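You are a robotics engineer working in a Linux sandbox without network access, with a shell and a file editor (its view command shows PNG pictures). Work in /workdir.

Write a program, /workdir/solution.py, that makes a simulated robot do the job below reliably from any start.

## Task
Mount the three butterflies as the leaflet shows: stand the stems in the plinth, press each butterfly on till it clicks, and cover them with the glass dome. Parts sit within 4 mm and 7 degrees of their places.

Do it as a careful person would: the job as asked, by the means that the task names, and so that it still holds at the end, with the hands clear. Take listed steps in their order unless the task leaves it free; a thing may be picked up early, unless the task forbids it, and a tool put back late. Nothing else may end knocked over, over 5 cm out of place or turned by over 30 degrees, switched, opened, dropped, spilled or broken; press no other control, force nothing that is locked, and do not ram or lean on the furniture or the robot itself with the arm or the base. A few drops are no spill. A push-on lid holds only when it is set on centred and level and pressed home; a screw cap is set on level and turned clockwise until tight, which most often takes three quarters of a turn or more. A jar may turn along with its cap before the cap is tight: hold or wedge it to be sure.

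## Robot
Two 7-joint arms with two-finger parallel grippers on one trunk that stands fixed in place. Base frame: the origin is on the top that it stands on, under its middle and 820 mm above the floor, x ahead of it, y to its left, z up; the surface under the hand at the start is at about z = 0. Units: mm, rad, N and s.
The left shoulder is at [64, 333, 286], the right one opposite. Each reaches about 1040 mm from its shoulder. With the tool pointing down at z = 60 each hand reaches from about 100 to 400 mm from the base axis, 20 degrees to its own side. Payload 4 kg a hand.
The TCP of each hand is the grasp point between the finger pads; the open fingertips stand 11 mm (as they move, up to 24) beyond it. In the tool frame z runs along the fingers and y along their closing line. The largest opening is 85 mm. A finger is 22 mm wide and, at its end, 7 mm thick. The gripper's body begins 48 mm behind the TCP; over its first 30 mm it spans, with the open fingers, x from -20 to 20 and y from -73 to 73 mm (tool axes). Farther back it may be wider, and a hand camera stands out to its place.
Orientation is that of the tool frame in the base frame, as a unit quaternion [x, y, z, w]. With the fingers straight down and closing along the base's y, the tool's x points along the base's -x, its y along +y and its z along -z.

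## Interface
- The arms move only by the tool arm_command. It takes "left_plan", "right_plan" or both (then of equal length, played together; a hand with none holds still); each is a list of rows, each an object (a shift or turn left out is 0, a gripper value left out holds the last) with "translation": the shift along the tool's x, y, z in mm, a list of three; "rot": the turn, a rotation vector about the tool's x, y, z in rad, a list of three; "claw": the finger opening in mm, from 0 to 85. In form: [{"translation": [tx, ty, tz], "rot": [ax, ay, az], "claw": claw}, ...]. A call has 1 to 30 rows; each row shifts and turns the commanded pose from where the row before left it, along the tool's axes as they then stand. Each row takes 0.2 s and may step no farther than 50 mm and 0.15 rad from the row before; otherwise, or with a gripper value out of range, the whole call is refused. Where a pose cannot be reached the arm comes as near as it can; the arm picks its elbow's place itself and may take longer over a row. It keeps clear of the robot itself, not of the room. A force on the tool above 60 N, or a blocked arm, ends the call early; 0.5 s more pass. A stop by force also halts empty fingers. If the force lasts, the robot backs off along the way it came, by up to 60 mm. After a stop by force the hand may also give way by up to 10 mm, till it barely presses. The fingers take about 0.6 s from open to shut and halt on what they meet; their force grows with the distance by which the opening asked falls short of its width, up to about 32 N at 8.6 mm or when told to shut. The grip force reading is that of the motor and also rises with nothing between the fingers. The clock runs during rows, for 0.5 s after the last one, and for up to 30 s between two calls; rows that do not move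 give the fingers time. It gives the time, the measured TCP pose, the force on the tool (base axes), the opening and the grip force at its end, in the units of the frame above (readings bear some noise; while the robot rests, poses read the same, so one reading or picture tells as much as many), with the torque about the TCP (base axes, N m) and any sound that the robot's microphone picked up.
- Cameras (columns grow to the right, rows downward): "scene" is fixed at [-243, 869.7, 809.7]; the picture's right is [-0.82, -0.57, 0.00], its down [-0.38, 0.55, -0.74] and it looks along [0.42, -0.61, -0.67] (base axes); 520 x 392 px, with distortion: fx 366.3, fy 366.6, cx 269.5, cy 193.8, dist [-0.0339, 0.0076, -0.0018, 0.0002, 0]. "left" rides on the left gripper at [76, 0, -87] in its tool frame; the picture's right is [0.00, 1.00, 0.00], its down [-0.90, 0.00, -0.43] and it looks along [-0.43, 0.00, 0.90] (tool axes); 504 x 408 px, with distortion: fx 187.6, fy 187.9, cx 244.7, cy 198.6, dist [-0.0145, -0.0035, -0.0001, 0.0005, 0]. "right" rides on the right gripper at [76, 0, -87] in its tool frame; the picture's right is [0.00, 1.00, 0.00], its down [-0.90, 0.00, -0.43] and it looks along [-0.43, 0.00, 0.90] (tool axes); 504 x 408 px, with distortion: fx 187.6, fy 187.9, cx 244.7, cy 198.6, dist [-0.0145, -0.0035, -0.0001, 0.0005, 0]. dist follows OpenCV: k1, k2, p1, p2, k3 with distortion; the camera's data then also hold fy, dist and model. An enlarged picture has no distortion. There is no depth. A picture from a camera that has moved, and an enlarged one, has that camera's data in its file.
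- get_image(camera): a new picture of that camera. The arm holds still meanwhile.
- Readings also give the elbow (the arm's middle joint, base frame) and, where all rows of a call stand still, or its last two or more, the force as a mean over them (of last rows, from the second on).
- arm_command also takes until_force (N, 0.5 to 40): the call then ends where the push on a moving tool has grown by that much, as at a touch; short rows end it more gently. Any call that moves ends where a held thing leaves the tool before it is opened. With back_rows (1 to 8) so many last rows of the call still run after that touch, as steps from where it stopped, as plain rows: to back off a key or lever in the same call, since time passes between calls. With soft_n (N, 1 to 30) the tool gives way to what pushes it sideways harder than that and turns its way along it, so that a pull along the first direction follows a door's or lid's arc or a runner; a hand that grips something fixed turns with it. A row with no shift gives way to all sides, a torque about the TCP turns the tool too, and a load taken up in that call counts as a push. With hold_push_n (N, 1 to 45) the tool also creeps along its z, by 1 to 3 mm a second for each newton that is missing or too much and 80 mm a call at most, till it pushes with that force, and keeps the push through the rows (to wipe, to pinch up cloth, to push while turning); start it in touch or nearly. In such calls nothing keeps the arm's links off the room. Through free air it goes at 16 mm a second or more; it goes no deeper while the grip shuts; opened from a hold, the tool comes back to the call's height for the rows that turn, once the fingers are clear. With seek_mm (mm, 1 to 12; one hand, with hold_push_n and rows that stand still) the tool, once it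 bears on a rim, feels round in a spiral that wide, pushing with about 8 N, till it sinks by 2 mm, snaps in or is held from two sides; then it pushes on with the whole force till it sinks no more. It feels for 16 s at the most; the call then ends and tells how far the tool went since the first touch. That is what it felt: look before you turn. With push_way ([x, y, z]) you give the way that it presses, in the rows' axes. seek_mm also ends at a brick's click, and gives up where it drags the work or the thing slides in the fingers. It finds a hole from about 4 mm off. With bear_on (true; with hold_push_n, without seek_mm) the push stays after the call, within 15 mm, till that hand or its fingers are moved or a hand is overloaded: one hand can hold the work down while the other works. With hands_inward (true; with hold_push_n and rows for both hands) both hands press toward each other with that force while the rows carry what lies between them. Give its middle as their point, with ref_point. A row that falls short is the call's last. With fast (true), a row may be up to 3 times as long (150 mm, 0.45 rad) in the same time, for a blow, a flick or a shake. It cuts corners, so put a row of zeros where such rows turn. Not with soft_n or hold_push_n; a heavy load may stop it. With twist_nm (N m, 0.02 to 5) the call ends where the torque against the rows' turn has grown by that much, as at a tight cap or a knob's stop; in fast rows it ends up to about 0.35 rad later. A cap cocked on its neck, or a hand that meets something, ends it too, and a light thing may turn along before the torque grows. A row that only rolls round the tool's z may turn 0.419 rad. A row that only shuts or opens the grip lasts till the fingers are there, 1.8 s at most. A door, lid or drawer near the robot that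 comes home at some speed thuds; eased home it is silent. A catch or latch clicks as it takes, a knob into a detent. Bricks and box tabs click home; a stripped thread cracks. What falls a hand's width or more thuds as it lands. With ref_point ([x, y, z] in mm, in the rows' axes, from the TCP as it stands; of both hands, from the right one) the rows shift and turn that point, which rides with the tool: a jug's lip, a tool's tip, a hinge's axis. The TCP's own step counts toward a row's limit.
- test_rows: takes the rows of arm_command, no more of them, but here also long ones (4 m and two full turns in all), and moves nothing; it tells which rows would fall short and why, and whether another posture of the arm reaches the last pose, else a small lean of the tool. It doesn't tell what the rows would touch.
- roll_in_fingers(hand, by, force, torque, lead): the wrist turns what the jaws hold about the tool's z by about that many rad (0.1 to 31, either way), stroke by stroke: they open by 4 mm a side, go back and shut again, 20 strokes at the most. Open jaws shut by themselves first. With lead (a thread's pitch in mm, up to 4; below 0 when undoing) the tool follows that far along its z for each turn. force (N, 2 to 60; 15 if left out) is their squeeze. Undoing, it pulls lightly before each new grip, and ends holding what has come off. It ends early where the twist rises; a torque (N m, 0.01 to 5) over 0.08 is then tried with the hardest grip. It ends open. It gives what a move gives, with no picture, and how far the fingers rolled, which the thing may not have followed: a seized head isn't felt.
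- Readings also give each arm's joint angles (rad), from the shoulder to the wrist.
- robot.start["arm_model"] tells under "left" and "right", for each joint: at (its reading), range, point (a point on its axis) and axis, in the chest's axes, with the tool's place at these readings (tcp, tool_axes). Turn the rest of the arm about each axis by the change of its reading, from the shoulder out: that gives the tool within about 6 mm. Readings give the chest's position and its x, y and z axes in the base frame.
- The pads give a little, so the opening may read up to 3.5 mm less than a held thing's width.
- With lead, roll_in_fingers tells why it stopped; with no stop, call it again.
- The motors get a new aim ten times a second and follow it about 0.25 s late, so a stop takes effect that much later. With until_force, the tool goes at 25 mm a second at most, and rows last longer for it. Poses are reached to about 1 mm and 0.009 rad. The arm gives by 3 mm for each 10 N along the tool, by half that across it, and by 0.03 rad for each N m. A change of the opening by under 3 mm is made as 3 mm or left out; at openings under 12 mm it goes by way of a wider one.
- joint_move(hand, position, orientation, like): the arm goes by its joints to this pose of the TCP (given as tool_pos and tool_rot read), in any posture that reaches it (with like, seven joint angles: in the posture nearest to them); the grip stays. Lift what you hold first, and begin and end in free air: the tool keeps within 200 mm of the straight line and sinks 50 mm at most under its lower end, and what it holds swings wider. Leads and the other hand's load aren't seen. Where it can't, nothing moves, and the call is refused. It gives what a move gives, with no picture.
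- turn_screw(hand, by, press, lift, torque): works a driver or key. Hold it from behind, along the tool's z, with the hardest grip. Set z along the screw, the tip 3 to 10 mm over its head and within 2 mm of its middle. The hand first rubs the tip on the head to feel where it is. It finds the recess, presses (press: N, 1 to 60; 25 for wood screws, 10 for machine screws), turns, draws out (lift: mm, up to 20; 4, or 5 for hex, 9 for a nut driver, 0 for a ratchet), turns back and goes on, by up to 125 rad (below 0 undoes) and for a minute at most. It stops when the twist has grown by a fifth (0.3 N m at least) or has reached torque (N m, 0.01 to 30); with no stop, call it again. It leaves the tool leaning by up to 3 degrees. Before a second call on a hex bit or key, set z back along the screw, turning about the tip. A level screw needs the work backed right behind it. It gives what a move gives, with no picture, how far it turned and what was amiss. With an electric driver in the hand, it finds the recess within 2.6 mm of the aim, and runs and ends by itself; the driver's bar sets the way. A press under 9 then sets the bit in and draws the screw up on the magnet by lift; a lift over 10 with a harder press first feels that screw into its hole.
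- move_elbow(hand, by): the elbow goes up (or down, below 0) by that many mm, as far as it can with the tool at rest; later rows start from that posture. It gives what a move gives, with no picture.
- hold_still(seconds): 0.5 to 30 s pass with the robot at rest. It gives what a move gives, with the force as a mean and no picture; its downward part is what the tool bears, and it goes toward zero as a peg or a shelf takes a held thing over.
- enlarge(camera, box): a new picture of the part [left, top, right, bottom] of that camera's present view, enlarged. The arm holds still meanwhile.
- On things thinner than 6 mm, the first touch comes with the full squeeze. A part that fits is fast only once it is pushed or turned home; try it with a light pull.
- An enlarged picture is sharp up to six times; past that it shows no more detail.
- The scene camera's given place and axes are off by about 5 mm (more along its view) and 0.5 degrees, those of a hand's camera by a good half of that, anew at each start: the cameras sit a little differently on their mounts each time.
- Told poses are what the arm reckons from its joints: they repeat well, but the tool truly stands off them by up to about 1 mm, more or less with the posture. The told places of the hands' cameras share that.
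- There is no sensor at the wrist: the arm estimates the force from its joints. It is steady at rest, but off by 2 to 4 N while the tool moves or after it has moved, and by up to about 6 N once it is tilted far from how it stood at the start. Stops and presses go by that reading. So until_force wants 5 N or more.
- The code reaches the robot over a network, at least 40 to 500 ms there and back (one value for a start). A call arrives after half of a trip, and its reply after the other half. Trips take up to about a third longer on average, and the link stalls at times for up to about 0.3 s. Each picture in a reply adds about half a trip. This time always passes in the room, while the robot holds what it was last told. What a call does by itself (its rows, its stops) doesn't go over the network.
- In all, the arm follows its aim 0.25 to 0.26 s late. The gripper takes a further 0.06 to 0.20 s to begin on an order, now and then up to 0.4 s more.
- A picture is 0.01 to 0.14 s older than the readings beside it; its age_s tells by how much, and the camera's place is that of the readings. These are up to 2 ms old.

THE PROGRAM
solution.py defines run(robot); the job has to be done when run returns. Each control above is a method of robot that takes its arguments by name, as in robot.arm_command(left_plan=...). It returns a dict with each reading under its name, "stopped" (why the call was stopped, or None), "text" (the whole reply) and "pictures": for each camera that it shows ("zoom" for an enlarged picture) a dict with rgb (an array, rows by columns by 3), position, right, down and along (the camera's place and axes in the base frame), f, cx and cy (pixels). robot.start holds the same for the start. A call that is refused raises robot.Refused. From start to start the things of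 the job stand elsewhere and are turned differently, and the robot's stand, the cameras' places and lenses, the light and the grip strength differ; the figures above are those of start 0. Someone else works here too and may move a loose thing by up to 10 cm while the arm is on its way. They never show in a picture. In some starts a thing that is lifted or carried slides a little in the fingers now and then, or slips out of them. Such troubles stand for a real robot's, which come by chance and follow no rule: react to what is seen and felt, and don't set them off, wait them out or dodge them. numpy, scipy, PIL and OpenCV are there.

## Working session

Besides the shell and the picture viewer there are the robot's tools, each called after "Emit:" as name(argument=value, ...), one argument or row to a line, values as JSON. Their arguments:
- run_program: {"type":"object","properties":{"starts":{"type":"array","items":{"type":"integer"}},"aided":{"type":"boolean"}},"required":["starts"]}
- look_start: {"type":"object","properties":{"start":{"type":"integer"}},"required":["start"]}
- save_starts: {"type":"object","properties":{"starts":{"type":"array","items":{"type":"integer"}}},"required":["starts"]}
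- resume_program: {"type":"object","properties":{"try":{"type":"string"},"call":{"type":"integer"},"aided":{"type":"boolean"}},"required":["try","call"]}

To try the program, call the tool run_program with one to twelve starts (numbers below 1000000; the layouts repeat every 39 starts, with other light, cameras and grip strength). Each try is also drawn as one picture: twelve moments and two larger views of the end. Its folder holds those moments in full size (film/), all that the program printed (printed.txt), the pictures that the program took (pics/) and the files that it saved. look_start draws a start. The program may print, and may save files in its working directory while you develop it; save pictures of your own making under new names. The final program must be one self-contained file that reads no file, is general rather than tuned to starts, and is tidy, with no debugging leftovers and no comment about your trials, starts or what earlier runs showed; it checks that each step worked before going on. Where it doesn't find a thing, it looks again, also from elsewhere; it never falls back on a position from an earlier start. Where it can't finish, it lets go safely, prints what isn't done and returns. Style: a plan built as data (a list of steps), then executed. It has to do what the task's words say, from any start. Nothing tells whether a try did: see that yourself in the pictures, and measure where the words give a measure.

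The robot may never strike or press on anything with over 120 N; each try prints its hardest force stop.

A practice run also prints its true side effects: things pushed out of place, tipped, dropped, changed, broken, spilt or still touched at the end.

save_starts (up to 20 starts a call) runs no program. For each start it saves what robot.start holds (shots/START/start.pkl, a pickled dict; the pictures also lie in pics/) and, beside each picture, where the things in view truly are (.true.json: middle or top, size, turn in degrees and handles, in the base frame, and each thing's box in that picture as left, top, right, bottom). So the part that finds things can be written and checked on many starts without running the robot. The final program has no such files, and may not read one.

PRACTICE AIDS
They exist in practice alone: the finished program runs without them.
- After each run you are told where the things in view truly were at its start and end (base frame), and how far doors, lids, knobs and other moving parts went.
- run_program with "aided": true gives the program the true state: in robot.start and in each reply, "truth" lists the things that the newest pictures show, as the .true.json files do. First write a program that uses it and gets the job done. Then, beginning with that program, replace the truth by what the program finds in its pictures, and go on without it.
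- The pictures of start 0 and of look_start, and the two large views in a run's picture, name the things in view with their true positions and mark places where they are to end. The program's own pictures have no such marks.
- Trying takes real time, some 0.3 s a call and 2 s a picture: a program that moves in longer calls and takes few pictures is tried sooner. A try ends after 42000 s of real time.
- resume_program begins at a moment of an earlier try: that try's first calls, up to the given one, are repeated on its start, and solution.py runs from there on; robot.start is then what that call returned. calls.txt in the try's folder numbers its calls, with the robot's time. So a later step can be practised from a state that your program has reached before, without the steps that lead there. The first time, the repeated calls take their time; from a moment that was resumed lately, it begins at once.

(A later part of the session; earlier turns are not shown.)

```bash
cd /workdir && ls && wc -l src/*.py && cat src/10_geometry.py src/20_shapes.py
```

```text
__pycache__
build.sh
dev_collect0.py
dev_collect1.py
dev_log.py
dev_steps.py
dev_survey.py
dv.py
err13.pkl
k.py
lg.py
lib0.py
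m.png
m2.png
mock.py
mont.py
o1.txt
o2.txt
pics
rect.py
runs
sh.sh
shots
solution.py
src
start0
t1.py
t10.py
t11.py
t12.py
t13.py
t14.py
t15.py
t16.py
t2.py
t3.py
t4.py
t5.py
t6.py
t7.py
t8.py
t9.py
tab.py
  151 src/10_geometry.py
  156 src/20_shapes.py
  204 src/30_vision.py
  173 src/40_hands.py
  138 src/50_bench.py
  149 src/60_survey.py
  173 src/70_handling.py
  311 src/80_plan.py
 1455 total
"""Mount three enamel butterflies on brass stems in a plinth and cover them with a glass dome.

Every thing is found by fitting its outline to the pictures of the two hand cameras.  One hand
carries a part while the other watches it from the side.  Lengths are in mm, and poses are
4 x 4 matrices in the base frame.
"""
from contextlib import suppress
from copy import copy
from dataclasses import dataclass, field, replace
from functools import cache, cached_property
from itertools import islice, permutations, product

import cv2
import numpy as np
from numpy.linalg import inv, norm
from scipy.sparse.csgraph import dijkstra
from scipy.spatial.transform import Rotation


class Setback(Exception):
    """A step did not work out; it may be tried again after a fresh look."""


# ------------------------------------------------------------------------------------ geometry

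UP = np.array([0.0, 0.0, 1.0])


def shift(*offset):
    pose = np.eye(4)
    pose[:3, 3] = np.hstack(offset)
    return pose


def spin(vector):
    pose = np.eye(4)
    pose[:3, :3] = Rotation.from_rotvec(vector).as_matrix()
    return pose


def turn(axis, degrees):
    return spin(np.radians(degrees) * np.eye(3)["xyz".index(axis)])


def rotvec(pose):
    return Rotation.from_matrix(pose[:3, :3]).as_rotvec()


def carry(pose, points):
    """Points moved by a pose, or by each of a stack of poses."""
    return points @ np.swapaxes(pose[..., :3, :3], -1, -2) + pose[..., None, :3, 3]


def unit(vectors):
    return vectors / np.maximum(norm(vectors, axis=-1, keepdims=True), 1e-9)


def dot(a, b):
    return (a * b).sum(-1)


def swing(a, b):
    """The rotation vector of the shortest turn from direction a to direction b."""
    axis = np.cross(a, b)
    return unit(axis) * np.arctan2(norm(axis), a @ b)


def tilt(pose):
    return np.degrees(norm(swing(UP, pose[:3, 2])))


def about(point, motion):
    """The motion, made round a point instead of the origin."""
    return shift(point) @ motion @ shift(-point)


def line(start, goal, stride=10.0, extra_turns=0):
    """Poses from start to goal: straight, with z swung the short way and rolled as needed."""
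    tip = swing(start[:3, 2], goal[:3, 2])
    roll = rotvec(inv(spin(tip) @ start) @ goal)[2] + 2 * np.pi * extra_turns
    way = goal[:3, 3] - start[:3, 3]
    count = int(np.ceil(max(norm(way) / stride, (norm(tip) + abs(roll)) * 300 / stride, 1)))
    share = np.arange(1, count + 1)[:, None] / count
    poses = np.tile(np.eye(4), (count, 1, 1))
    poses[:, :3, :3] = (Rotation.from_rotvec(share * tip).as_matrix() @ start[:3, :3]
                        @ Rotation.from_rotvec(share * roll * UP).as_matrix())
    poses[:, :3, 3] = start[:3, 3] + share * way
    return poses


@dataclass
class Solid:
    """A box, or a cylinder along z, centred on its frame."""
    frame: np.ndarray
    half: np.ndarray
    is_round: bool = False
    is_clear: bool = False

    def moved(self, pose):
        return replace(self, frame=pose @ self.frame)

    def local(self, points):
        return (points - self.frame[:3, 3]) @ self.frame[:3, :3]

    def distance(self, points):
        x, y, z = np.moveaxis(np.abs(self.local(points)), -1, 0)
        if self.is_round:
            x, y = np.sqrt(x * x + y * y), 0.0 * y
        x, y, z = x - self.half[0], y - self.half[1], z - self.half[2]
        outside = np.sqrt(np.maximum(x, 0) ** 2 + np.maximum(y, 0) ** 2 + np.maximum(z, 0) ** 2)
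        return outside + np.minimum(np.maximum(np.maximum(x, y), z), 0)

    def hides(self, points, eye, margin):
        """Whether the solid, grown by margin, stands between the eye and each point."""
        origin, half = self.local(eye), self.half + margin
        ray = self.local(points) - origin + 1e-9
        a, b = (-half - origin) / ray, (half - origin) / ray
        enter, leave = np.minimum(a, b).max(1), np.maximum(a, b).min(1)
        if self.is_round:
            square = dot(ray[:, :2], ray[:, :2])
            nearest = -(ray[:, :2] @ origin[:2]) / square
            chord = nearest ** 2 - (origin[:2] @ origin[:2] - half[0] ** 2) / square
            chord = np.sqrt(np.maximum(chord, 0))
            enter, leave = np.maximum(enter, nearest - chord), np.minimum(leave, nearest + chord)
        return (enter < leave) & (enter < 1) & (leave > 0)

    def skin(self, spacing):
        """Points spread over the surface."""
        axes = [np.linspace(-h, h, int(np.ceil(2 * h / spacing)) + 1) for h in self.half]
        grid = np.array(list(product(*axes)))
        grid = grid[(np.abs(grid) > self.half - 1e-6).any(1)]
        if self.is_round:
            grid[:, :2] = unit(grid[:, :2]) * np.abs(grid[:, :2]).max(1, keepdims=True)
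        return carry(self.frame, grid)


def box(*spans):
    spans = np.array(spans, float)
    return Solid(shift(spans.mean(1)), np.ptp(spans, axis=1) / 2)


def cylinder(radius, bottom, top, x=0.0, y=0.0, is_clear=False):
    half = np.array([radius, radius, (top - bottom) / 2])
    return Solid(shift(x, y, (bottom + top) / 2), half, True, is_clear)


def rod(a, b, radius):
    frame = shift(a) @ spin(swing(UP, unit(b - a)))
    return cylinder(radius, -radius / 2, norm(b - a) + radius / 2).moved(frame)


# -------------------------------------------------------------------------------------- shapes
# An edge sample is a row: point, tangent, the side on which the outside lies, the way its face
# looks (the last two are zero where they do not matter), and the radius of a rounded edge.

def strand(corners, radius=0.0, facing=(0, 0, 0), rim_of=None, spacing=1.5):
    """Edge samples along a polyline; with rim_of it is the rim of a plate with that normal."""
    corners = np.array(corners, float)
    lengths = np.r_[0, np.cumsum(norm(np.diff(corners, axis=0), axis=1))]
    count = max(2, int(lengths[-1] / spacing))
    along = (np.arange(count) + 0.5) * lengths[-1] / count
    points = np.stack([np.interp(along, lengths, c) for c in corners.T], 1)
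    tangents = unit(np.diff(corners, axis=0))[np.searchsorted(lengths, along) - 1]
    outside = np.cross(tangents, rim_of) if rim_of else 0 * points
    rest = np.c_[outside, np.tile(np.r_[facing, radius], (count, 1))]
    return np.vstack([np.c_[points, side * tangents, rest] for side in ((1, -1) if radius else (1,))])


def ring(size, z, x=0.0, y=0.0, **options):
    angles = np.linspace(0, 2 * np.pi, 97)
    corners = np.c_[x + size * np.cos(angles), y + size * np.sin(angles), np.full(97, z)]
    return strand(corners, **options)


def shaft(radius, bottom, top, **options):
    return strand([(0, 0, bottom), (0, 0, top)], radius, **options)


@dataclass(eq=False)
class Shape:
    solids: list
    edges: np.ndarray
    length: float = 0.0
    symmetry: float = 15.0    # it looks the same when turned by this many degrees


def stem_shape(length):
    edges = [shaft(3, 2, 20), shaft(6.4, 22, 31, spacing=1.0), shaft(3, 33, length - 2),
             ring(6.4, 22), ring(6.4, 31), ring(2, length, spacing=1.0), ring(2, 0, spacing=1.0)]
    return Shape([cylinder(3, 2, length - 2), cylinder(2, 0, length), cylinder(6.4, 22, 31)],
                 np.vstack(edges), length)


WING_RIMS = [[(4.6, 18.6), (9.1, 14.9), (13.9, 16.8), (15.5, 22.1), (12.6, 25.7)],
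             [(13.8, 28.7), (19.0, 32.2), (21.6, 39.4), (21.0, 43.1), (14.9, 42.1), (6.3, 36.5), (4.0, 32.0)]]
ENAMELS = [[(3.7, 29.8), (12.8, 29.0), (17.3, 31.9), (19.4, 38.1), (18.7, 41.4), (13.8, 40.7), (6.9, 36.0)],
           [(2.8, 26.1), (4.6, 19.7), (8.6, 16.3), (12.7, 18.2), (13.9, 22.5), (11.3, 25.8)]]


def butterfly_shape():
    """The socket stands on the origin; the wings spread along y, alike on both faces."""
    edges = [shaft(6.25, 0, 12, spacing=0.8), ring(6.25, 0, spacing=1.0), ring(6.25, 12)]
    for side in (1, -1):
        edges += [strand([(0, side * y, z) for y, z in rim], 1.0, rim_of=(side, 0, 0)) for rim in WING_RIMS]
        for face, enamel in product((1, -1), ENAMELS):
            edges.append(strand([(1.3 * face, side * y, z) for y, z in enamel + enamel[:1]], facing=(face, 0, 0)))
    solids = [cylinder(6.25, 0, 12), cylinder(2.5, 12, 37),
              box((-1.6, 1.6), (-23, 23), (27, 44)), box((-1.6, 1.6), (-17, 17), (13.5, 27))]
    return Shape(solids, np.vstack(edges), 44.0, 180.0)


def dome_shape():
    edges = [ring(53.5, 1.8, radius=1.8, spacing=4), shaft(12, 163, 175, spacing=1.5),
             ring(12, 175, spacing=2), ring(12, 163, spacing=2), ring(12, 151, spacing=2)]
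    solids = [cylinder(55.5, 0, 138, is_clear=True), cylinder(42, 138, 152, is_clear=True),
              cylinder(12, 163, 175), cylinder(6.5, 152, 179)]
    return Shape(solids, np.vstack(edges), 179.0)


# The plinth's x runs from its nameplate to its back, so y is to the left as the leaflet is read.
HOLES = {"back": (21.0, 0.0), "front left": (-10.5, 18.2), "front right": (-10.5, -18.2)}
FELT_TOP, HOLE_DEPTH, DOME_LEDGE, SOCKET_DEPTH = 26.0, 20.0, 16.0, 10.0

# The board carries a rack with a hole for each stem and a peg for each butterfly.
BOARD_TOP = 8.0
RACK_HOLES = [(x, 47.0, 12.0) for x in (-36.0, 2.0, 40.0)]
PEGS = [(x, -171.0, 16.0) for x in (-62.0, -20.0, 22.0)]


def plinth_shape():
    edges = [ring(size, FELT_TOP + 0.2, *hole, spacing=1.2) for hole in HOLES.values() for size in (3.3, 5.6)]
    edges += [ring(49, FELT_TOP - 2.2, spacing=3), ring(49, DOME_LEDGE, spacing=6),
              ring(64, 10.3, spacing=6), ring(64, 0, spacing=6)]
    solids = [cylinder(64, 0, 10), cylinder(59, 10, DOME_LEDGE), cylinder(49, DOME_LEDGE, FELT_TOP - 2.2),
              cylinder(46.6, DOME_LEDGE, FELT_TOP)]
    return Shape(solids, np.vstack(edges), FELT_TOP, 120.0)


def oblong(left, right, front, back, z):
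    return strand([(left, front, z), (right, front, z), (right, back, z), (left, back, z), (left, front, z)], spacing=5)


def board_shape():
    solids = [box((-95, 95), (-200, 200), (0, BOARD_TOP)), box((-50, 54), (36, 58), (0, 25))]
    solids += [cylinder(size, 0, z + pin, x, y) for x, y, z in PEGS for size, pin in ((7, 0), (2.5, 9))]
    return Shape(solids, np.vstack([oblong(-88, 88, -193, 193, BOARD_TOP), oblong(-50, 54, 36, 58, 24.5)]), 0.0, 360.0)


STEMS = {"long stem": 105.0, "medium stem": 75.0, "short stem": 45.0}
BUTTERFLIES = {"blue butterfly": 290.0, "orange butterfly": 45.0, "yellow butterfly": 88.0}    # hues in Lab
SHAPES = {"board": board_shape(), "plinth": plinth_shape(), "dome": dome_shape(),
          **{name: stem_shape(length) for name, length in STEMS.items()},
          **dict.fromkeys(BUTTERFLIES, butterfly_shape())}

# Space to keep out of, in the board's frame: the wall, its shelf, and the salon's things all round.
KEEP_OUT = [box((335, 900), (-900, 1200), (0, 1200)), box((200, 400), (-600, -30), (420, 640)),
            box((175, 400), (-900, 1200), (0, 120)), box((140, 400), (-900, 1200), (0, 15)),
            box((108, 400), (160, 330), (0, 85)), box((-90, 400), (-900, -240), (0, 35)),
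            box((-90, 400), (-900, -260), (0, 55)), box((30, 400), (-900, -410), (0, 200)),
            box((-60, 400), (375, 1200), (0, 110)), box((-110, 400), (580, 1200), (0, 290))]
TABLE_AND_POST = [box((-400, 900), (-1200, 1200), (-200, 0)), box((-160, 55), (-60, 60), (0, 1000))]


@dataclass(eq=False)
class Body:
    name: str
    pose: np.ndarray

    @property
    def shape(self):
        return SHAPES[self.name]

    def solids(self):
        return [solid.moved(self.pose) for solid in self.shape.solids]

    def at(self, height):
        """The point at that height on its axis."""
        return self.pose[:3, 3] + height * self.pose[:3, 2]

    def bounds(self, margin=0.0):
        """Points all over it, and as many that far to every side."""
        points = np.vstack([solid.skin(50) for solid in self.solids()])
        return np.vstack([points + margin * way for way in np.vstack([np.eye(3), -np.eye(3)])])


def fingertip(gap):
    """How far the fingertips stand beyond the TCP; the linkage swings them out as they shut."""
    return np.sqrt(57.5 ** 2 - (gap / 2 - 5.7) ** 2) - 33.0


def gripper(gap):
    """The camera, the palm, the fingers and their linkage, in the tool frame."""
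    tip, inner = fingertip(gap), gap / 2
    solids = [box((30, 106), (-22, 22), (-135, -83)), box((-58, -30), (-22, 22), (-135, -83)),
              cylinder(44, -160, -104), box((-20, 20), (-42, 42), (-104, -72)), box((-18, 18), (-22, 22), (-72, -53))]
    for side in (1, -1):
        for width, (y0, y1), span in ((11, (0, 6.5), (tip - 37.5, tip)), (7.5, (6.5, 13), (tip - 40, tip - 5)),
                                      (14, (0, 18), (tip - 52, tip - 37.5))):
            solids.append(box((-width, width), (side * (inner + y0), side * (inner + y1)), span))
        root, joint = np.array([0, side * 13.2, -77.5]), np.array([0, side * (inner + 7.5), tip - 44.5])
        knuckle = np.array([0, side * (inner + 25.5), tip - 51])
        crank = np.array([0, side * (57 + gap / 9), -65 - gap / 3.2])
        for width, a, b in ((18, root, root + 0.65 * (joint - root)), (13.5, root, joint), (14, joint, knuckle),
                            (11, knuckle, crank), (7, np.array([0, side * 30.6, -83.5]), crank)):
            link = box((-width, width), (-6.5, 6.5), (-6, norm(b - a) + 6))
            solids.append(link.moved(shift(a) @ spin(swing(UP, unit(b - a)))))
    return solids
```

```bash
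cd /workdir && cat src/30_vision.py src/40_hands.py
```

```text
# -------------------------------------------------------------------------------------- vision

class View:
    """An enlarged picture, its camera's pose, what stood in its way, and how far it may be off."""

    def __init__(self, picture, eye, blockers=(), doubt=0.5):
        self.eye, self.blockers, self.doubt = eye, list(blockers), doubt
        self.f, self.centre = picture["f"], np.array([picture["cx"], picture["cy"]])
        self.rgb = np.float32(picture["rgb"]) / 255
        self.lab = cv2.GaussianBlur(cv2.cvtColor(self.rgb, cv2.COLOR_RGB2Lab), (0, 0), 0.9)

    def pixels(self, points):
        local = (points - self.eye[:3, 3]) @ self.eye[:3, :3]
        return self.centre + self.f * local[..., :2] / np.maximum(local[..., 2:], 1)

    def read(self, image, points):
        """The image's values at a table of points in space."""
        return cv2.remap(image, np.float32(self.pixels(points)), None, cv2.INTER_LINEAR,
                         borderMode=cv2.BORDER_REPLICATE)

    def shows(self, points, scenery=()):
        pixels = self.pixels(points)
        shown = ((pixels > 3) & (pixels < np.array(self.rgb.shape[1::-1]) - 4)).all(1)
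        return shown & unhidden(points, self.eye[:3, 3], self.blockers, 0.5) & unhidden(
            points, self.eye[:3, 3], scenery, -0.3)

    @cached_property
    def grain(self):
        """The direction of the edge at each pixel, as a vector of twice its angle and length up to 1."""
        dx, dy = (cv2.Sobel(self.lab, -1, *order) / 8 for order in ((1, 0), (0, 1)))
        xx, xy, yy = dot(dx, dx), dot(dx, dy), dot(dy, dy)
        grain = np.dstack([yy - xx, -2 * xy]) / (xx + yy + 2.0 ** 2)[..., None]
        return np.pad(cv2.GaussianBlur(grain, (0, 0), 0.8)[1:-1, 1:-1], ((1, 1), (1, 1), (0, 0)))


def unhidden(points, eye, solids, margin):
    shown = np.ones(len(points), bool)
    for solid in solids:
        if not solid.is_clear:
            shown &= ~solid.hides(points, eye, margin)
    return shown


def outline(body, eye):
    """The body's edges as seen from the eye: points, unit vectors along and across, weights."""
    points, along, outside, facing, radius = np.split(body.shape.edges, [3, 6, 9, 12], axis=1)
    eye = (eye - body.pose[:3, 3]) @ body.pose[:3, :3]
    rays = unit(points - eye)
    across = np.cross(along, rays)
    weights = norm(across, axis=1)
    across = unit(across)
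    points = points + radius * across
    keep = (weights > 0.3) & (dot(across, outside) >= 0) & (dot(facing, rays) <= -0.3 * norm(facing, axis=1))
    keep &= unhidden(points, eye, [solid for solid in body.shape.solids if solid.is_round], -0.3)
    turned = body.pose[:3, :3].T
    return carry(body.pose, points[keep]), np.cross(rays, across)[keep] @ turned, across[keep] @ turned, weights[keep]


def edge_marks(view, points, along, across, reach, most=6):
    """Offsets (mm) and strengths (0 to 1) of the picture's edges within reach across each point."""
    pixel = np.median(norm(points - view.eye[:3, 3], axis=1)) / view.f
    count = int(reach / (0.7 * pixel)) + 6
    offsets = np.arange(-count, count + 1) * 0.7 * pixel
    middle = points[:, None] + offsets[:, None] * across[:, None]
    strips = np.stack([view.read(view.lab, middle + k * 1.5 * pixel * along[:, None]) for k in (-1, 0, 1)])
    steep = norm(np.gradient(strips.mean(0), axis=1), axis=2) / 0.7
    askew = norm(strips[2] - strips[0], axis=2) / 3
    before, here, after = steep[:, :-2], steep[:, 1:-1], steep[:, 2:]
    clean = np.maximum(here ** 2 - 3 * askew[:, 1:-1] ** 2, 0) * ((here > before) & (here >= after))
    places = offsets[1:-1] + 0.35 * pixel * (after - before) / np.maximum(2 * here - before - after, 1e-6)
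    best = np.argsort(-clean, axis=1)[:, :most]
    clean = np.take_along_axis(clean, best, 1)
    return np.take_along_axis(places, best, 1) * (clean > 0), clean / (clean + 1.5 ** 2), np.full(len(points), pixel)


def twist(amounts):
    return shift(amounts[:3]) @ spin(amounts[3:])


def lever(frame, points, across):
    """How far each small shift and turn of the frame moves the points across their edges."""
    return np.c_[across @ frame[:3, :3], np.cross(points - frame[:3, 3], across) @ frame[:3, :3]]


def settle(levers, places, strengths, weights, sharpness, starts, blurs):
    """From each start, pull the model onto the nearest edges; the best end and its matches."""
    def agreement(x, blur):
        width = np.maximum(sharpness, blur)
        miss = np.float32((places - (x @ levers.T)[..., None]) / width[:, None])
        return strengths * np.exp(-0.5 * miss * miss), width

    def merit(x, blur):
        return agreement(x, blur)[0].max(2) @ weights - 0.5 * dot(x, x)

    x = starts[np.argsort(-merit(starts, blurs[0]))[:24]]
    for blur in np.repeat(blurs, 3):
        votes, width = agreement(x, blur)
        votes *= (weights / width ** 2)[:, None] / (votes.sum(2, keepdims=True) + 0.3)
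        stiffness = (levers.T * votes.sum(2)[:, None]) @ levers + np.eye(x.shape[1])
        x = np.linalg.solve(stiffness, ((votes * places).sum(2) @ levers)[..., None])[..., 0]
    best = x[np.argmax(merit(x, 0))]
    return best, agreement(best[None], 1.5 * sharpness)[0].max(2)[0]


@dataclass
class Fit:
    body: Body
    shares: np.ndarray    # for each view, the share of the visible outline that lies on edges
    seen: np.ndarray      # for each view, the share of the outline that is not hidden
    slips: np.ndarray     # for each view, the twist by which its camera was off

    @property
    def quality(self):
        return self.shares @ self.seen / max(self.seen.sum(), 0.25)

    @property
    def evidence(self):
        """Grows with the outline that is found and falls with the outline that is missed."""
        return (self.shares - 0.42) @ self.seen * len(self.body.shape.edges)


def fit(body, spread, views, scenery=(), pivot=None, mount_spread=None):
    """Move the body till its outline lies on the views' edges.

    spread tells how far it may be off along and round the pivot's axes (mm, degrees).  Each view
    may be off by its own doubt, and with mount_spread all views may share an error of the camera.
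    """
    pivot = body.pose if pivot is None else pivot
    blocks = [spread, mount_spread or [0] * 6] + [[view.doubt] * 3 + [0] * 3 for view in views]
    scales = np.array(blocks, float) * np.r_[1, 1, 1, np.radians([1, 1, 1])]
    x, dice, eyes = np.zeros(scales.size), np.random.default_rng(0), [view.eye for view in views]
    shares, seen = np.zeros(len(views)), np.zeros(len(views))

    def state():
        amounts = x.reshape(-1, 6) * scales
        frame = pivot @ twist(amounts[0])
        return frame, Body(body.name, frame @ inv(pivot) @ body.pose), amounts[1] + amounts[2:]

    for looseness in (1.0, 0.25, 0.0):
        frame, moved, slips = state()
        parts, scatter = [], 0.0
        for index, view in enumerate(views):
            view = copy(view)
            view.eye = eyes[index] @ twist(slips[index])
            points, along, across, weights = outline(moved, view.eye[:3, 3])
            shown = view.shows(points, scenery)
            seen[index] = weights[shown].sum() / weights.sum() if shown.sum() > 5 else 0
            if seen[index]:
                points, along, across, weights = points[shown], along[shown], across[shown], weights[shown]
                levers = np.zeros((len(points), *scales.shape))
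                levers[:, 0] = lever(frame, points, across)
                levers[:, 1] = levers[:, 2 + index] = -lever(view.eye, points, across)
                levers = (levers * scales).reshape(len(points), -1)
                scatter = max(scatter, looseness * np.percentile(norm(levers, axis=1), 80))
                places, strengths, pixel = edge_marks(view, points, along, across, 1 + 2.5 * scatter)
                parts.append((levers, places + (levers @ x)[:, None], strengths, weights,
                              np.hypot(0.5 * pixel, 0.15), np.full(len(points), index)))
        if not parts:
            break
        *tables, owners = map(np.concatenate, zip(*parts))
        starts = x + looseness * np.linspace(0, 1.3, 1500 if looseness else 1)[:, None] ** 0.5 * dice.normal(
            size=(1500 if looseness else 1, x.size))
        x, matches = settle(*tables, starts, scatter * np.array([0.3, 0.15, 0.07, 0]))
        shares = np.bincount(owners, matches * tables[3], len(views)) / np.maximum(
            np.bincount(owners, tables[3], len(views)), 1e-9)
    _, moved, slips = state()
    return Fit(moved, shares, seen, slips)


def scan(name, stances, view, area, step):
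    """The body in each stance is slid over the area; where its outline best follows the edges."""
    offsets = np.array(list(product(*[np.arange(-7.5, 8) * step] * 2, [0])))
    low, high = area.min(0) + 8 * step, area.max(0) + 8 * step
    centres = np.array(list(product(*[np.arange(low[k], high[k], 16 * step) for k in (0, 1)], [0])))
    finds = []
    for centre, stance in product(centres, stances):
        points, along, _, weights = outline(Body(name, shift(centre) @ stance), view.eye[:3, 3])
        some = slice(None, None, max(1, len(points) // 70))
        points, along, weights = points[some], along[some], weights[some]
        dx, dy = unit(view.pixels(points + along) - view.pixels(points)).T
        doubled = np.c_[dx * dx - dy * dy, 2 * dx * dy] * (weights / weights.sum())[:, None]
        scores = view.read(view.grain, offsets[:, None] + points).reshape(len(offsets), -1) @ doubled.ravel()
        finds.append((scores.max(), Body(name, shift(centre + offsets[scores.argmax()]) @ stance)))
    peaks = []
    for _, body in sorted(finds, key=lambda find: -find[0])[:200]:
        if all(norm(body.at(26) - peak.at(26)) > 15 for peak in peaks):
            peaks.append(body)
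    return peaks


def tint(body, views):
    """The colour (a and b of Lab) of a butterfly's enamel, where no glare washes it out."""
    spots = np.array([0.6 * np.mean(enamel, axis=0) + 0.4 * np.array(corner)
                      for enamel in ENAMELS for corner in enamel])
    spots = np.vstack([spots, spots * (-1, 1)])
    colours = [np.zeros((1, 2))]
    for view in views:
        face = np.sign(dot(view.eye[:3, 3] - body.at(0), body.pose[:3, 0]))
        points = carry(body.pose, np.c_[np.full(len(spots), 1.3 * face), spots])
        colours.append(view.read(view.lab, points[None])[0, view.shows(points), 1:])
    colours = np.vstack(colours)
    return colours[norm(colours, axis=1) >= np.percentile(norm(colours, axis=1), 60)].mean(0)


# --------------------------------------------------------------------------------------- hands

SHOULDERS = {"left": (60.0, 330.0, 286.0), "right": (60.0, -330.0, 286.0)}
UPPER_ARM, FOREARM, WRIST_TO_TCP, ARM_RADIUS = 420.8, 314.3, 309.4, 50.0
OPEN = 85.0
AMPLE = 20.0        # as much room as is ever needed
STAND_OFF = 50.0    # how far from a grip the fingers begin and end their straight way


def hanging(heading, lean=0.0):
    """The tool turned down, its camera toward the heading, leaning away from the camera's side."""
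    return turn("z", heading - 180) @ turn("y", lean + 180)


def backed(pose, distance=STAND_OFF):
    return pose @ shift(0, 0, -distance)


def frame_of(position, *axes):
    pose = shift(position)
    pose[:3, :3] = Rotation.from_matrix(np.transpose(axes)).as_matrix()
    return pose


def eye_of(picture):
    return frame_of(picture["position"], picture["right"], picture["down"], picture["along"])


def clearance(poses, solids, obstacles):
    """For each pose, how near the solids that it carries come to the obstacles (AMPLE at most)."""
    gaps = np.full(len(poses), AMPLE)
    rough = carry(poses, np.vstack([solid.skin(40) for solid in solids]))
    fine = np.vstack([solid.skin(np.clip(solid.half.min() / 1.5, 4.5, 12)) for solid in solids])
    for obstacle in obstacles:
        near = obstacle.distance(rough).min(1) < gaps + 28
        if near.any():
            gaps[near] = np.minimum(gaps[near], obstacle.distance(carry(poses[near], fine)).min(1))
    return gaps


class Link:
    """The robot's controls, with the latest readings and all that it has heard."""

    def __init__(self, robot):
        self.robot, self.readings, self.sounds = robot, dict(robot.start), []

    def call(self, control, **arguments):
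        try:
            reply = getattr(self.robot, control)(**arguments)
        except self.robot.Refused as refusal:
            raise Setback(f"the robot refused: {refusal}") from refusal
        self.readings.update(reply)
        if reply.get("heard"):
            self.sounds.append(str(reply["heard"]))
        return reply


class Hand:
    """One arm with its gripper and its camera; load is what it holds, in the tool frame."""

    def __init__(self, link, side):
        self.link, self.side, self.load = link, side, None
        self.shoulder = np.array(SHOULDERS[side])
        self.lens = link.readings["pictures"][side]
        self.mount = inv(self.pose) @ eye_of(self.lens)
        self.mount_error, self.doubt = np.eye(4), 3.0

    def reading(self, name):
        return np.array(self.link.readings[f"{self.side}_{name}"], float)

    @property
    def pose(self):
        return frame_of(self.reading("tool_pos"), *Rotation.from_quat(self.reading("tool_rot")).as_matrix().T)

    @property
    def gap(self):
        return float(np.clip(self.reading("finger_gap"), 0, OPEN))

    @property
    def held(self):
        return Body(self.load.name, self.pose @ self.load.pose)

    def cargo(self):
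        """All that moves with the tool, in its frame."""
        return gripper(self.gap) + (self.load.solids() if self.load else [])

    def limb(self):
        """The arm's links and its gripper, where they are now."""
        pose = self.pose
        joints = [self.shoulder * (1, 1, 0), self.shoulder, self.reading("elbow"),
                  *carry(pose, np.outer([-WRIST_TO_TCP, -175], UP))]
        return [rod(a, b, ARM_RADIUS) for a, b in zip(joints, joints[1:])] + [
            solid.moved(pose) for solid in gripper(self.gap)]

    def posture(self, poses):
        """Points along the arm, elbow up, and how far (about rad) each pose is from being awkward."""
        pointing, closing = poses[:, :3, 2], poses[:, :3, 1]
        wrist = poses[:, :3, 3] - WRIST_TO_TCP * pointing
        reach, out = norm(wrist - self.shoulder, axis=1), unit(wrist - self.shoulder)
        hinge = unit(np.cross(UP, out))
        ahead = (reach ** 2 + UPPER_ARM ** 2 - FOREARM ** 2) / (2 * reach)
        rise = np.sqrt(np.maximum(UPPER_ARM ** 2 - ahead ** 2, 0))
        elbow = self.shoulder + ahead[:, None] * out + rise[:, None] * np.cross(out, hinge)
        forearm = unit(wrist - elbow)
        bend_axis = unit(np.cross(forearm, pointing))
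        swivel, bend, roll = np.arccos(np.clip(
            [dot(bend_axis, hinge), dot(forearm, pointing), -dot(bend_axis, closing)], -1, 1))
        ease = np.min([(reach - 258) / 150, (725 - reach) / 150, 2.0 - swivel, bend - 0.3, 1.9 - bend,
                       2.75 - roll], axis=0)
        spine = [elbow + share * (wrist - elbow) for share in np.linspace(0, 1, 6)]
        spine += [wrist + length * pointing for length in (50, 100, 140)]
        return np.stack(spine, 1), ease

    def ease(self, poses):
        return self.posture(poses)[1]

    def room(self, poses, solids, obstacles):
        """In each pose, the clearance of the arm and of the solids that move with the tool."""
        spine = self.posture(poses)[0]
        arm = [obstacle.distance(spine).min(1) - ARM_RADIUS for obstacle in obstacles]
        return np.min([clearance(poses, solids, obstacles), *arm], axis=0)

    def is_free(self, poses, solids, obstacles):
        """For each pose, whether the arm is at ease there and has ample room."""
        return (self.ease(poses) > 0) & (self.room(poses, solids, obstacles) >= AMPLE)

    def command(self, rows, **options):
        """Play rows; tells whether they ended at a touch that was asked for."""
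        for first in range(0, len(rows), 30):
            plan = {f"{self.side}_plan": rows[first:first + 30]}
            stopped = self.link.call("arm_command", **plan, **options).get("stopped")
            if stopped and "as much as was asked" in stopped:
                return True
            if stopped:
                raise Setback(stopped)
        return False

    def move(self, goal, stride=30.0, extra_turns=0, **options):
        poses = [self.pose, *line(self.pose, goal, stride, extra_turns)]
        steps = [inv(a) @ b for a, b in zip(poses, poses[1:])]
        rows = [{"translation": step[:3, 3].tolist(), "rot": rotvec(step).tolist()} for step in steps]
        return self.command(rows, **options)

    def off(self, goal):
        """How far the fingertips are from where that pose would have them, turning included."""
        miss = inv(self.pose) @ goal
        return norm(miss[:3, 3]) + 30 * norm(rotvec(miss))

    def home_in(self, goal, tolerance=0.6):
        for _ in range(4):
            if self.off(goal) > tolerance:
                self.move(goal, 10.0)

    def grip(self, gap):
        self.command([{"claw": float(gap)}])

    def picture(self, points=None):
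        """A picture enlarged on the points, or of all that the camera sees."""
        size = np.array(self.lens["rgb"].shape[1::-1], float)
        middle, half = size / 2, size / 2
        if points is not None:
            local = carry(inv(self.pose @ self.mount @ self.mount_error), points)
            rays = np.clip(local[:, :2] / np.maximum(local[:, 2:], 1), -1.5, 1.5)
            square = dot(rays, rays)[:, None]
            k1, k2 = self.lens.get("dist", (0, 0))[:2]
            pixels = (self.lens["cx"], self.lens["cy"]) + self.lens["f"] * rays * (1 + square * (k1 + k2 * square))
            pixels = np.clip(pixels, 0, size)
            half = size / 2 * np.clip(1.08 * np.max(np.ptp(pixels, axis=0) / size), 1 / 6, 1)
            middle = np.clip((pixels.min(0) + pixels.max(0)) / 2, half, size - half)
        reply = self.link.call("enlarge", camera=self.side, box=np.r_[middle - half, middle + half].tolist())
        return reply["pictures"]["zoom"]
```

```bash
cd /workdir && cat src/50_bench.py src/60_survey.py
```

```text
# --------------------------------------------------------------------------------------- bench

IN_FRONT = shift(290, -250, 0)    # where the hands look first, before the board has been seen
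RESTS = {"left": shift(20, 430, 320) @ hanging(0), "right": shift(0, -360, 330) @ hanging(0)}


class Bench:
    """The two hands and the things that are known to stand or lie before them."""

    def __init__(self, robot):
        self.link = Link(robot)
        self.hands = [Hand(self.link, side) for side in SHOULDERS]
        self.things, self.clicked, self.is_calibrated = {}, set(), False

    @property
    def board(self):
        return self.things["board"].pose if "board" in self.things else IN_FRONT

    def other(self, hand):
        return self.hands[1 - self.hands.index(hand)]

    def holder(self, name):
        return next((hand for hand in self.hands if hand.load and hand.load.name == name), None)

    def body(self, name):
        return self.holder(name).held if self.holder(name) else self.things[name]

    def scenery(self, *without):
        return [solid for name in self.things if name not in without for solid in self.body(name).solids()]

    def fixtures(self):
        return TABLE_AND_POST + [solid.moved(self.board) for solid in KEEP_OUT]

    def obstacles(self, hand, *without):
        """What the hand has to keep clear of, but for the things or hands named.

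        Till the dome is found it may stand anywhere.
        """
        other = self.other(hand)
        solids = self.fixtures() + self.scenery(*without, hand.load and hand.load.name)
        if other.side not in without:
            solids += other.limb()
        if "dome" not in self.things:
            solids.append(box((-400, 400), (-400, 500), (0, 195)).moved(self.board))
        return solids

    def view(self, hand, points=None):
        picture = hand.picture(points)
        blockers = [solid.moved(hand.pose) for solid in gripper(hand.gap)[1:]] + self.other(hand).limb()
        return View(picture, eye_of(picture) @ hand.mount_error, blockers, hand.doubt)

    def route(self, hand, goal):
        """The shortest free way to the goal, as legs of (pose, extra turns of the wrist); or None."""
        ends, cargo, obstacles = np.array([hand.pose, goal]), hand.cargo(), self.obstacles(hand)
        end_rooms, least_ease = hand.room(ends, cargo, obstacles), min(-0.05, *(hand.ease(ends) - 0.03))

        def fits(poses):
            is_near = norm(poses[:, None, :3, 3] - ends[:, :3, 3], axis=2) < 90
            needed = np.where(is_near, np.minimum(end_rooms - 2, 14), 14).min(1)
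            return hand.room(poses, cargo, obstacles) >= needed

        @cache
        def wrist_turns(a, b):
            turns = next((k for k in (0, 1, -1) if hand.ease(line(stops[a], stops[b], 10, k)).min() >= least_ease), None)
            return turns if turns is not None and fits(line(stops[a], stops[b], 10, turns)).all() else None

        middle = ends[:, :3, 3].mean(0)
        stops = np.array([shift(lift * UP) @ backed(end, back) for end in ends
                          for lift, back in product((40, 90, 160, 240, 0), (0, 60, 140)) if lift or back]
                         + [shift(self.board[0, 3] + 50, middle[1] + aside, 340) @ hanging(heading)
                            for aside, heading in product((-120, 0, 120), (0, 90, 270))])
        stops = np.vstack([ends, stops[(hand.ease(stops) >= least_ease) & fits(stops)]])
        lengths = 40 + norm(stops[:, None, :3, 3] - stops[:, :3, 3], axis=2) + 60 * norm(
            stops[:, None, :3, :3] - stops[:, :3, :3], axis=(2, 3))
        for _ in range(120):
            distances, onward = dijkstra(lengths, indices=1, return_predecessors=True)
            if distances[0] == np.inf:
                break
            path = [0]
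            while path[-1] != 1:
                path.append(onward[path[-1]])
            blocked = next(((a, b) for a, b in zip(path, path[1:]) if wrist_turns(a, b) is None), None)
            if blocked is None:
                return [(stops[b], wrist_turns(a, b)) for a, b in zip(path, path[1:])]
            lengths[blocked] = lengths[blocked[::-1]] = np.inf
        return None

    def travel(self, hand, goal):
        if hand.off(goal) < 3:
            return
        legs = self.route(hand, goal)
        if legs is None:
            raise Setback(f"the {hand.side} hand has no free way")
        for pose, extra_turns in legs:
            hand.move(pose, 25.0 if hand.load else 35.0, extra_turns)

    def stand_by(self, *hands, posts=RESTS):
        """Send hands to their posts, higher with the dome, and open those that are empty."""
        goals = {hand: self.board @ shift(0, 0, 80 * (self.holder("dome") is hand)) @ posts[hand.side] for hand in hands}
        if len(hands) > 1 and self.route(hands[0], goals[hands[0]]) is None:
            hands = hands[::-1]
        for hand in hands:
            self.travel(hand, goals[hand])
            if not hand.load and hand.gap < OPEN - 3:
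                hand.grip(OPEN)

    def watch(self, hand, points, subjects, earlier, moves):
        """Bring the hand's camera to where it sees the points well, from another side than the earlier eyes.

        It leaves the other hand room for these moves.
        """
        centre, other = points.mean(0), self.other(hand).limb()
        screens = [replace(solid, is_clear=False) for solid in self.scenery(*subjects)] + other
        obstacles = self.obstacles(hand) + [solid.moved(shift(move)) for move in moves for solid in other]
        poses, merits = [], []
        for bearing, slope, distance in product(range(0, 360, 20), (22, 38), (180, 250, 330)):
            eye = (shift(centre) @ turn("z", bearing) @ turn("y", -slope))[:3] @ (distance, 0, 0, 1)
            spread = min([norm(np.cross(unit(np.cross(UP, eye - centre)), unit(np.cross(UP, was - centre))))
                          for was in earlier], default=1.0)
            merit = 4 * unhidden(points, eye, screens, 2.0).mean() + 2 * min(spread, 0.9) - distance / 300
            for lean, heading in product((0, 20, 40), range(0, 360, 45)):
                attitude = turn("z", bearing) @ turn("y", lean) @ hanging(heading)
                poses.append(shift(eye - (attitude @ hand.mount)[:3, 3]) @ attitude)
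                merits.append(merit - lean / 200)
        poses = np.array(poses)
        local = carry(inv(poses), points)
        rays = unit(carry(inv(hand.mount), local))
        in_sight = unhidden(local.reshape(-1, 3), hand.mount[:3, 3], hand.cargo()[1:], 3.0).reshape(len(poses), -1)
        in_sight &= (np.abs(rays[..., :2]) < rays[..., 2:] * (1.1, 0.9)).all(2)
        merits += 4 * in_sight.mean(1) + 0.5 * rays[..., 2].mean(1) - np.array([hand.off(p) for p in poses]) / 900
        merits[hand.ease(poses) < 0.1] = -np.inf
        for batch in np.split(np.argsort(-merits)[:600], 20):
            for pose in poses[batch][hand.is_free(poses[batch], hand.cargo(), obstacles)]:
                if self.route(hand, pose) is not None:
                    return self.travel(hand, pose)
        raise Setback(f"the {hand.side} hand finds no place to watch from")


# -------------------------------------------------------------------------------------- survey

# Places to look from, in the board's frame; each further survey uses the next pair.
LOOKOUTS = [{"left": shift(35, 210, 313) @ hanging(180), "right": shift(49, -200, 313) @ hanging(0)},
            {"left": shift(-30, 170, 290) @ hanging(0), "right": shift(20, -130, 290) @ hanging(270)},
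            {"left": shift(40, 300, 280) @ hanging(270), "right": shift(0, -40, 300) @ hanging(0)}]
ROUGH, SURE = 0.4, 0.52    # qualities of a fit: worth a closer look, and to be trusted


def looseness(body, scale=1.0):
    """How far the thing may be off (the spread for a fit), and the pivot for that."""
    if body.name in ("board", "plinth"):
        return np.r_[2 * scale, 2 * scale, 0.3, 0, 0, 1.5 * scale], body.pose
    if tilt(body.pose) > 30:
        return scale * np.array([2, 2, 2, 6, 6, 6]), body.pose @ shift(0, 0, 22)
    lean = 1.5 if body.name == "dome" else 2.0
    return scale * np.array([1.5, 1.5, 1.2, lean, lean, 5 * (body.name in BUTTERFLIES)]), body.pose


def refit(bench, body, views, scale=1.0, without=()):
    spread, pivot = looseness(body, scale)
    return fit(body, spread, views, bench.scenery(body.name, *without), pivot)


def close_ups(bench, body):
    return [bench.view(hand, body.bounds(8)) for hand in bench.hands]


def stances(name, is_lying):
    """The ways the thing may stand or lie, on the origin."""
    if not is_lying:
        height = {"board": 0, "plinth": BOARD_TOP, "dome": 5}.get(name, 10)
        yaws = {"board": (0, -3, 3), "plinth": (0, -30, 30)}.get(name, range(0, 180, 30) if name in BUTTERFLIES else [0])
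        return [shift(0, 0, height) @ turn("z", yaw) for yaw in yaws]
    headings = np.linspace(0, 360, int(SHAPES[name].length * 0.6), endpoint=False)
    return [shift(0, 0, 12) @ turn("z", heading) @ turn("y", 90) @ shift(0, 0, -22) for heading in headings]


def guesses(bench, missing, tiles):
    """Batches of poses to try while things are missing: the rack and the pegs, then what scans find."""
    if missing[0] in STEMS:
        seats, searches, step = RACK_HOLES, list(product((False, True), missing)), 1.6
    elif missing[0] in BUTTERFLIES:
        seats, searches, step = PEGS, list(product((True, False), missing[-1:])), 1.6
    else:
        seats, searches, step = [], [(False, missing[0])], 3.0
    yield [Body(missing[-1], bench.board @ shift(seat)) for seat in seats]
    for is_lying, name in searches:
        if name in missing:
            yield [body for view, area in tiles
                   for body in scan(name, stances(name, is_lying), view, area, step)[:5]]


def is_plausible(bench, body):
    """It rests on something low, and is not where another small part is."""
    parts = [solid for name in bench.things if name in {**STEMS, **BUTTERFLIES} and not bench.holder(name)
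             for solid in bench.things[name].solids()]
    is_taken = body.name in {**STEMS, **BUTTERFLIES} and any(solid.distance(body.at(26)) < 3 for solid in parts)
    return -7 < body.bounds()[:, 2].min() < 40 and not is_taken


def find(bench, names, tiles):
    """Find things of one kind: where they were last seen, or else anywhere in the tiles."""
    views, missing, tints = [view for view, _ in tiles], [], {}
    for name in (name for name in names if not bench.holder(name)):
        if name in bench.things:
            result = refit(bench, bench.things[name], close_ups(bench, bench.things[name]), 1.5)
            bench.things[name] = result.body
        if name not in bench.things or result.quality < SURE:
            bench.things.pop(name, None)
            bench.clicked.discard(name)
            missing.append(name)
    sought = list(missing)
    for batch in guesses(bench, missing, tiles) if missing else ():
        fits = [refit(bench, body, views, 2.0) for body in batch if is_plausible(bench, body)]
        for rough in sorted(fits, key=lambda result: -result.quality)[:6]:
            if missing and rough.quality > ROUGH and is_plausible(bench, rough.body):
                near = close_ups(bench, Body(missing[0], rough.body.pose))
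                rivals = missing if names is STEMS else missing[:1]
                result = max((refit(bench, Body(name, rough.body.pose), near) for name in rivals),
                             key=lambda result: result.evidence)
                if result.quality > SURE and is_plausible(bench, result.body):
                    bench.things[result.body.name] = result.body
                    missing.remove(result.body.name)
                    if names is BUTTERFLIES:
                        tints[result.body.name] = tint(result.body, near)
    if tints:
        name_by_colour(bench, tints, sought)
    if missing:
        raise Setback("cannot find the " + " and the ".join(name for name in sought if name not in bench.things))


def name_by_colour(bench, tints, names):
    """Share the names out among newly found butterflies so that their colours fit best."""
    def likeness(choice):
        hues = np.radians([BUTTERFLIES[name] for name in choice])
        return dot(np.c_[np.cos(hues), np.sin(hues)], np.array(list(tints.values()))).sum()

    poses = [bench.things.pop(name).pose for name in tints]
    for name, pose in zip(max(permutations(names, len(tints)), key=likeness), poses):
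        bench.things[name] = Body(name, pose)


def calibrate(bench, hand):
    """Learn how the camera sits on the hand, from the plinth seen with the wrist turned both ways."""
    plinth, views = bench.things["plinth"], []
    side = np.sign(hand.shoulder[1])
    for offset, turns in (((45, 130 * side, 290), (-80, 80)), ((45, 70 * side, 220), (80, -80))):
        spot = plinth.at(0) + offset
        outward = np.degrees(np.arctan2(*(spot - hand.shoulder)[1::-1]))
        for angle in turns:
            pose = shift(spot) @ hanging(outward + angle)
            if hand.is_free(pose[None], hand.cargo(), bench.obstacles(hand))[0]:
                bench.travel(hand, pose)
                views.append(bench.view(hand, plinth.bounds(5)))
                views[-1].doubt = 0.4
    result = fit(plinth, looseness(plinth, 1.5)[0], views, bench.scenery("plinth"), None, [2, 2, 3, 0.3, 0.3, 0.3])
    if len(views) < 2 or result.shares.min() < SURE:
        raise Setback(f"the {hand.side} camera could not be calibrated")
    bench.things["plinth"] = result.body
    hand.mount_error, hand.doubt = hand.mount_error @ twist(result.slips.mean(0)), 0.8


def survey(bench, count):
    """Look over the table with both hands; count is the number of surveys that have failed in a row."""
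    def strip(front, back, right, left):
        return carry(bench.board, np.array(list(product((front, back), (right, left), (0, 50))), float))

    posts = LOOKOUTS[count % len(LOOKOUTS)]
    bench.stand_by(*bench.hands, posts=posts)
    whole = [(bench.view(hand), strip(-200, 160, -300, 400)) for hand in bench.hands]
    for name in ("board", "plinth", "dome"):
        find(bench, [name], whole)
    if not bench.is_calibrated:
        for hand in bench.hands:
            bench.stand_by(bench.other(hand))
            calibrate(bench, hand)
        bench.is_calibrated = True
        bench.stand_by(*bench.hands, posts=posts)
        for name in ("board", "dome"):
            find(bench, [name], whole)
    areas = [strip(-135, 140, y, y + 270) for y in (-235, 15)]
    if count:
        areas = [strip(-200, 150, y, y + 270) for y in (-340, -90, 160)]
    tiles = [(bench.view(hand, area), area) for hand in bench.hands for area in areas]
    for names in (BUTTERFLIES, STEMS):
        find(bench, names, tiles)
```

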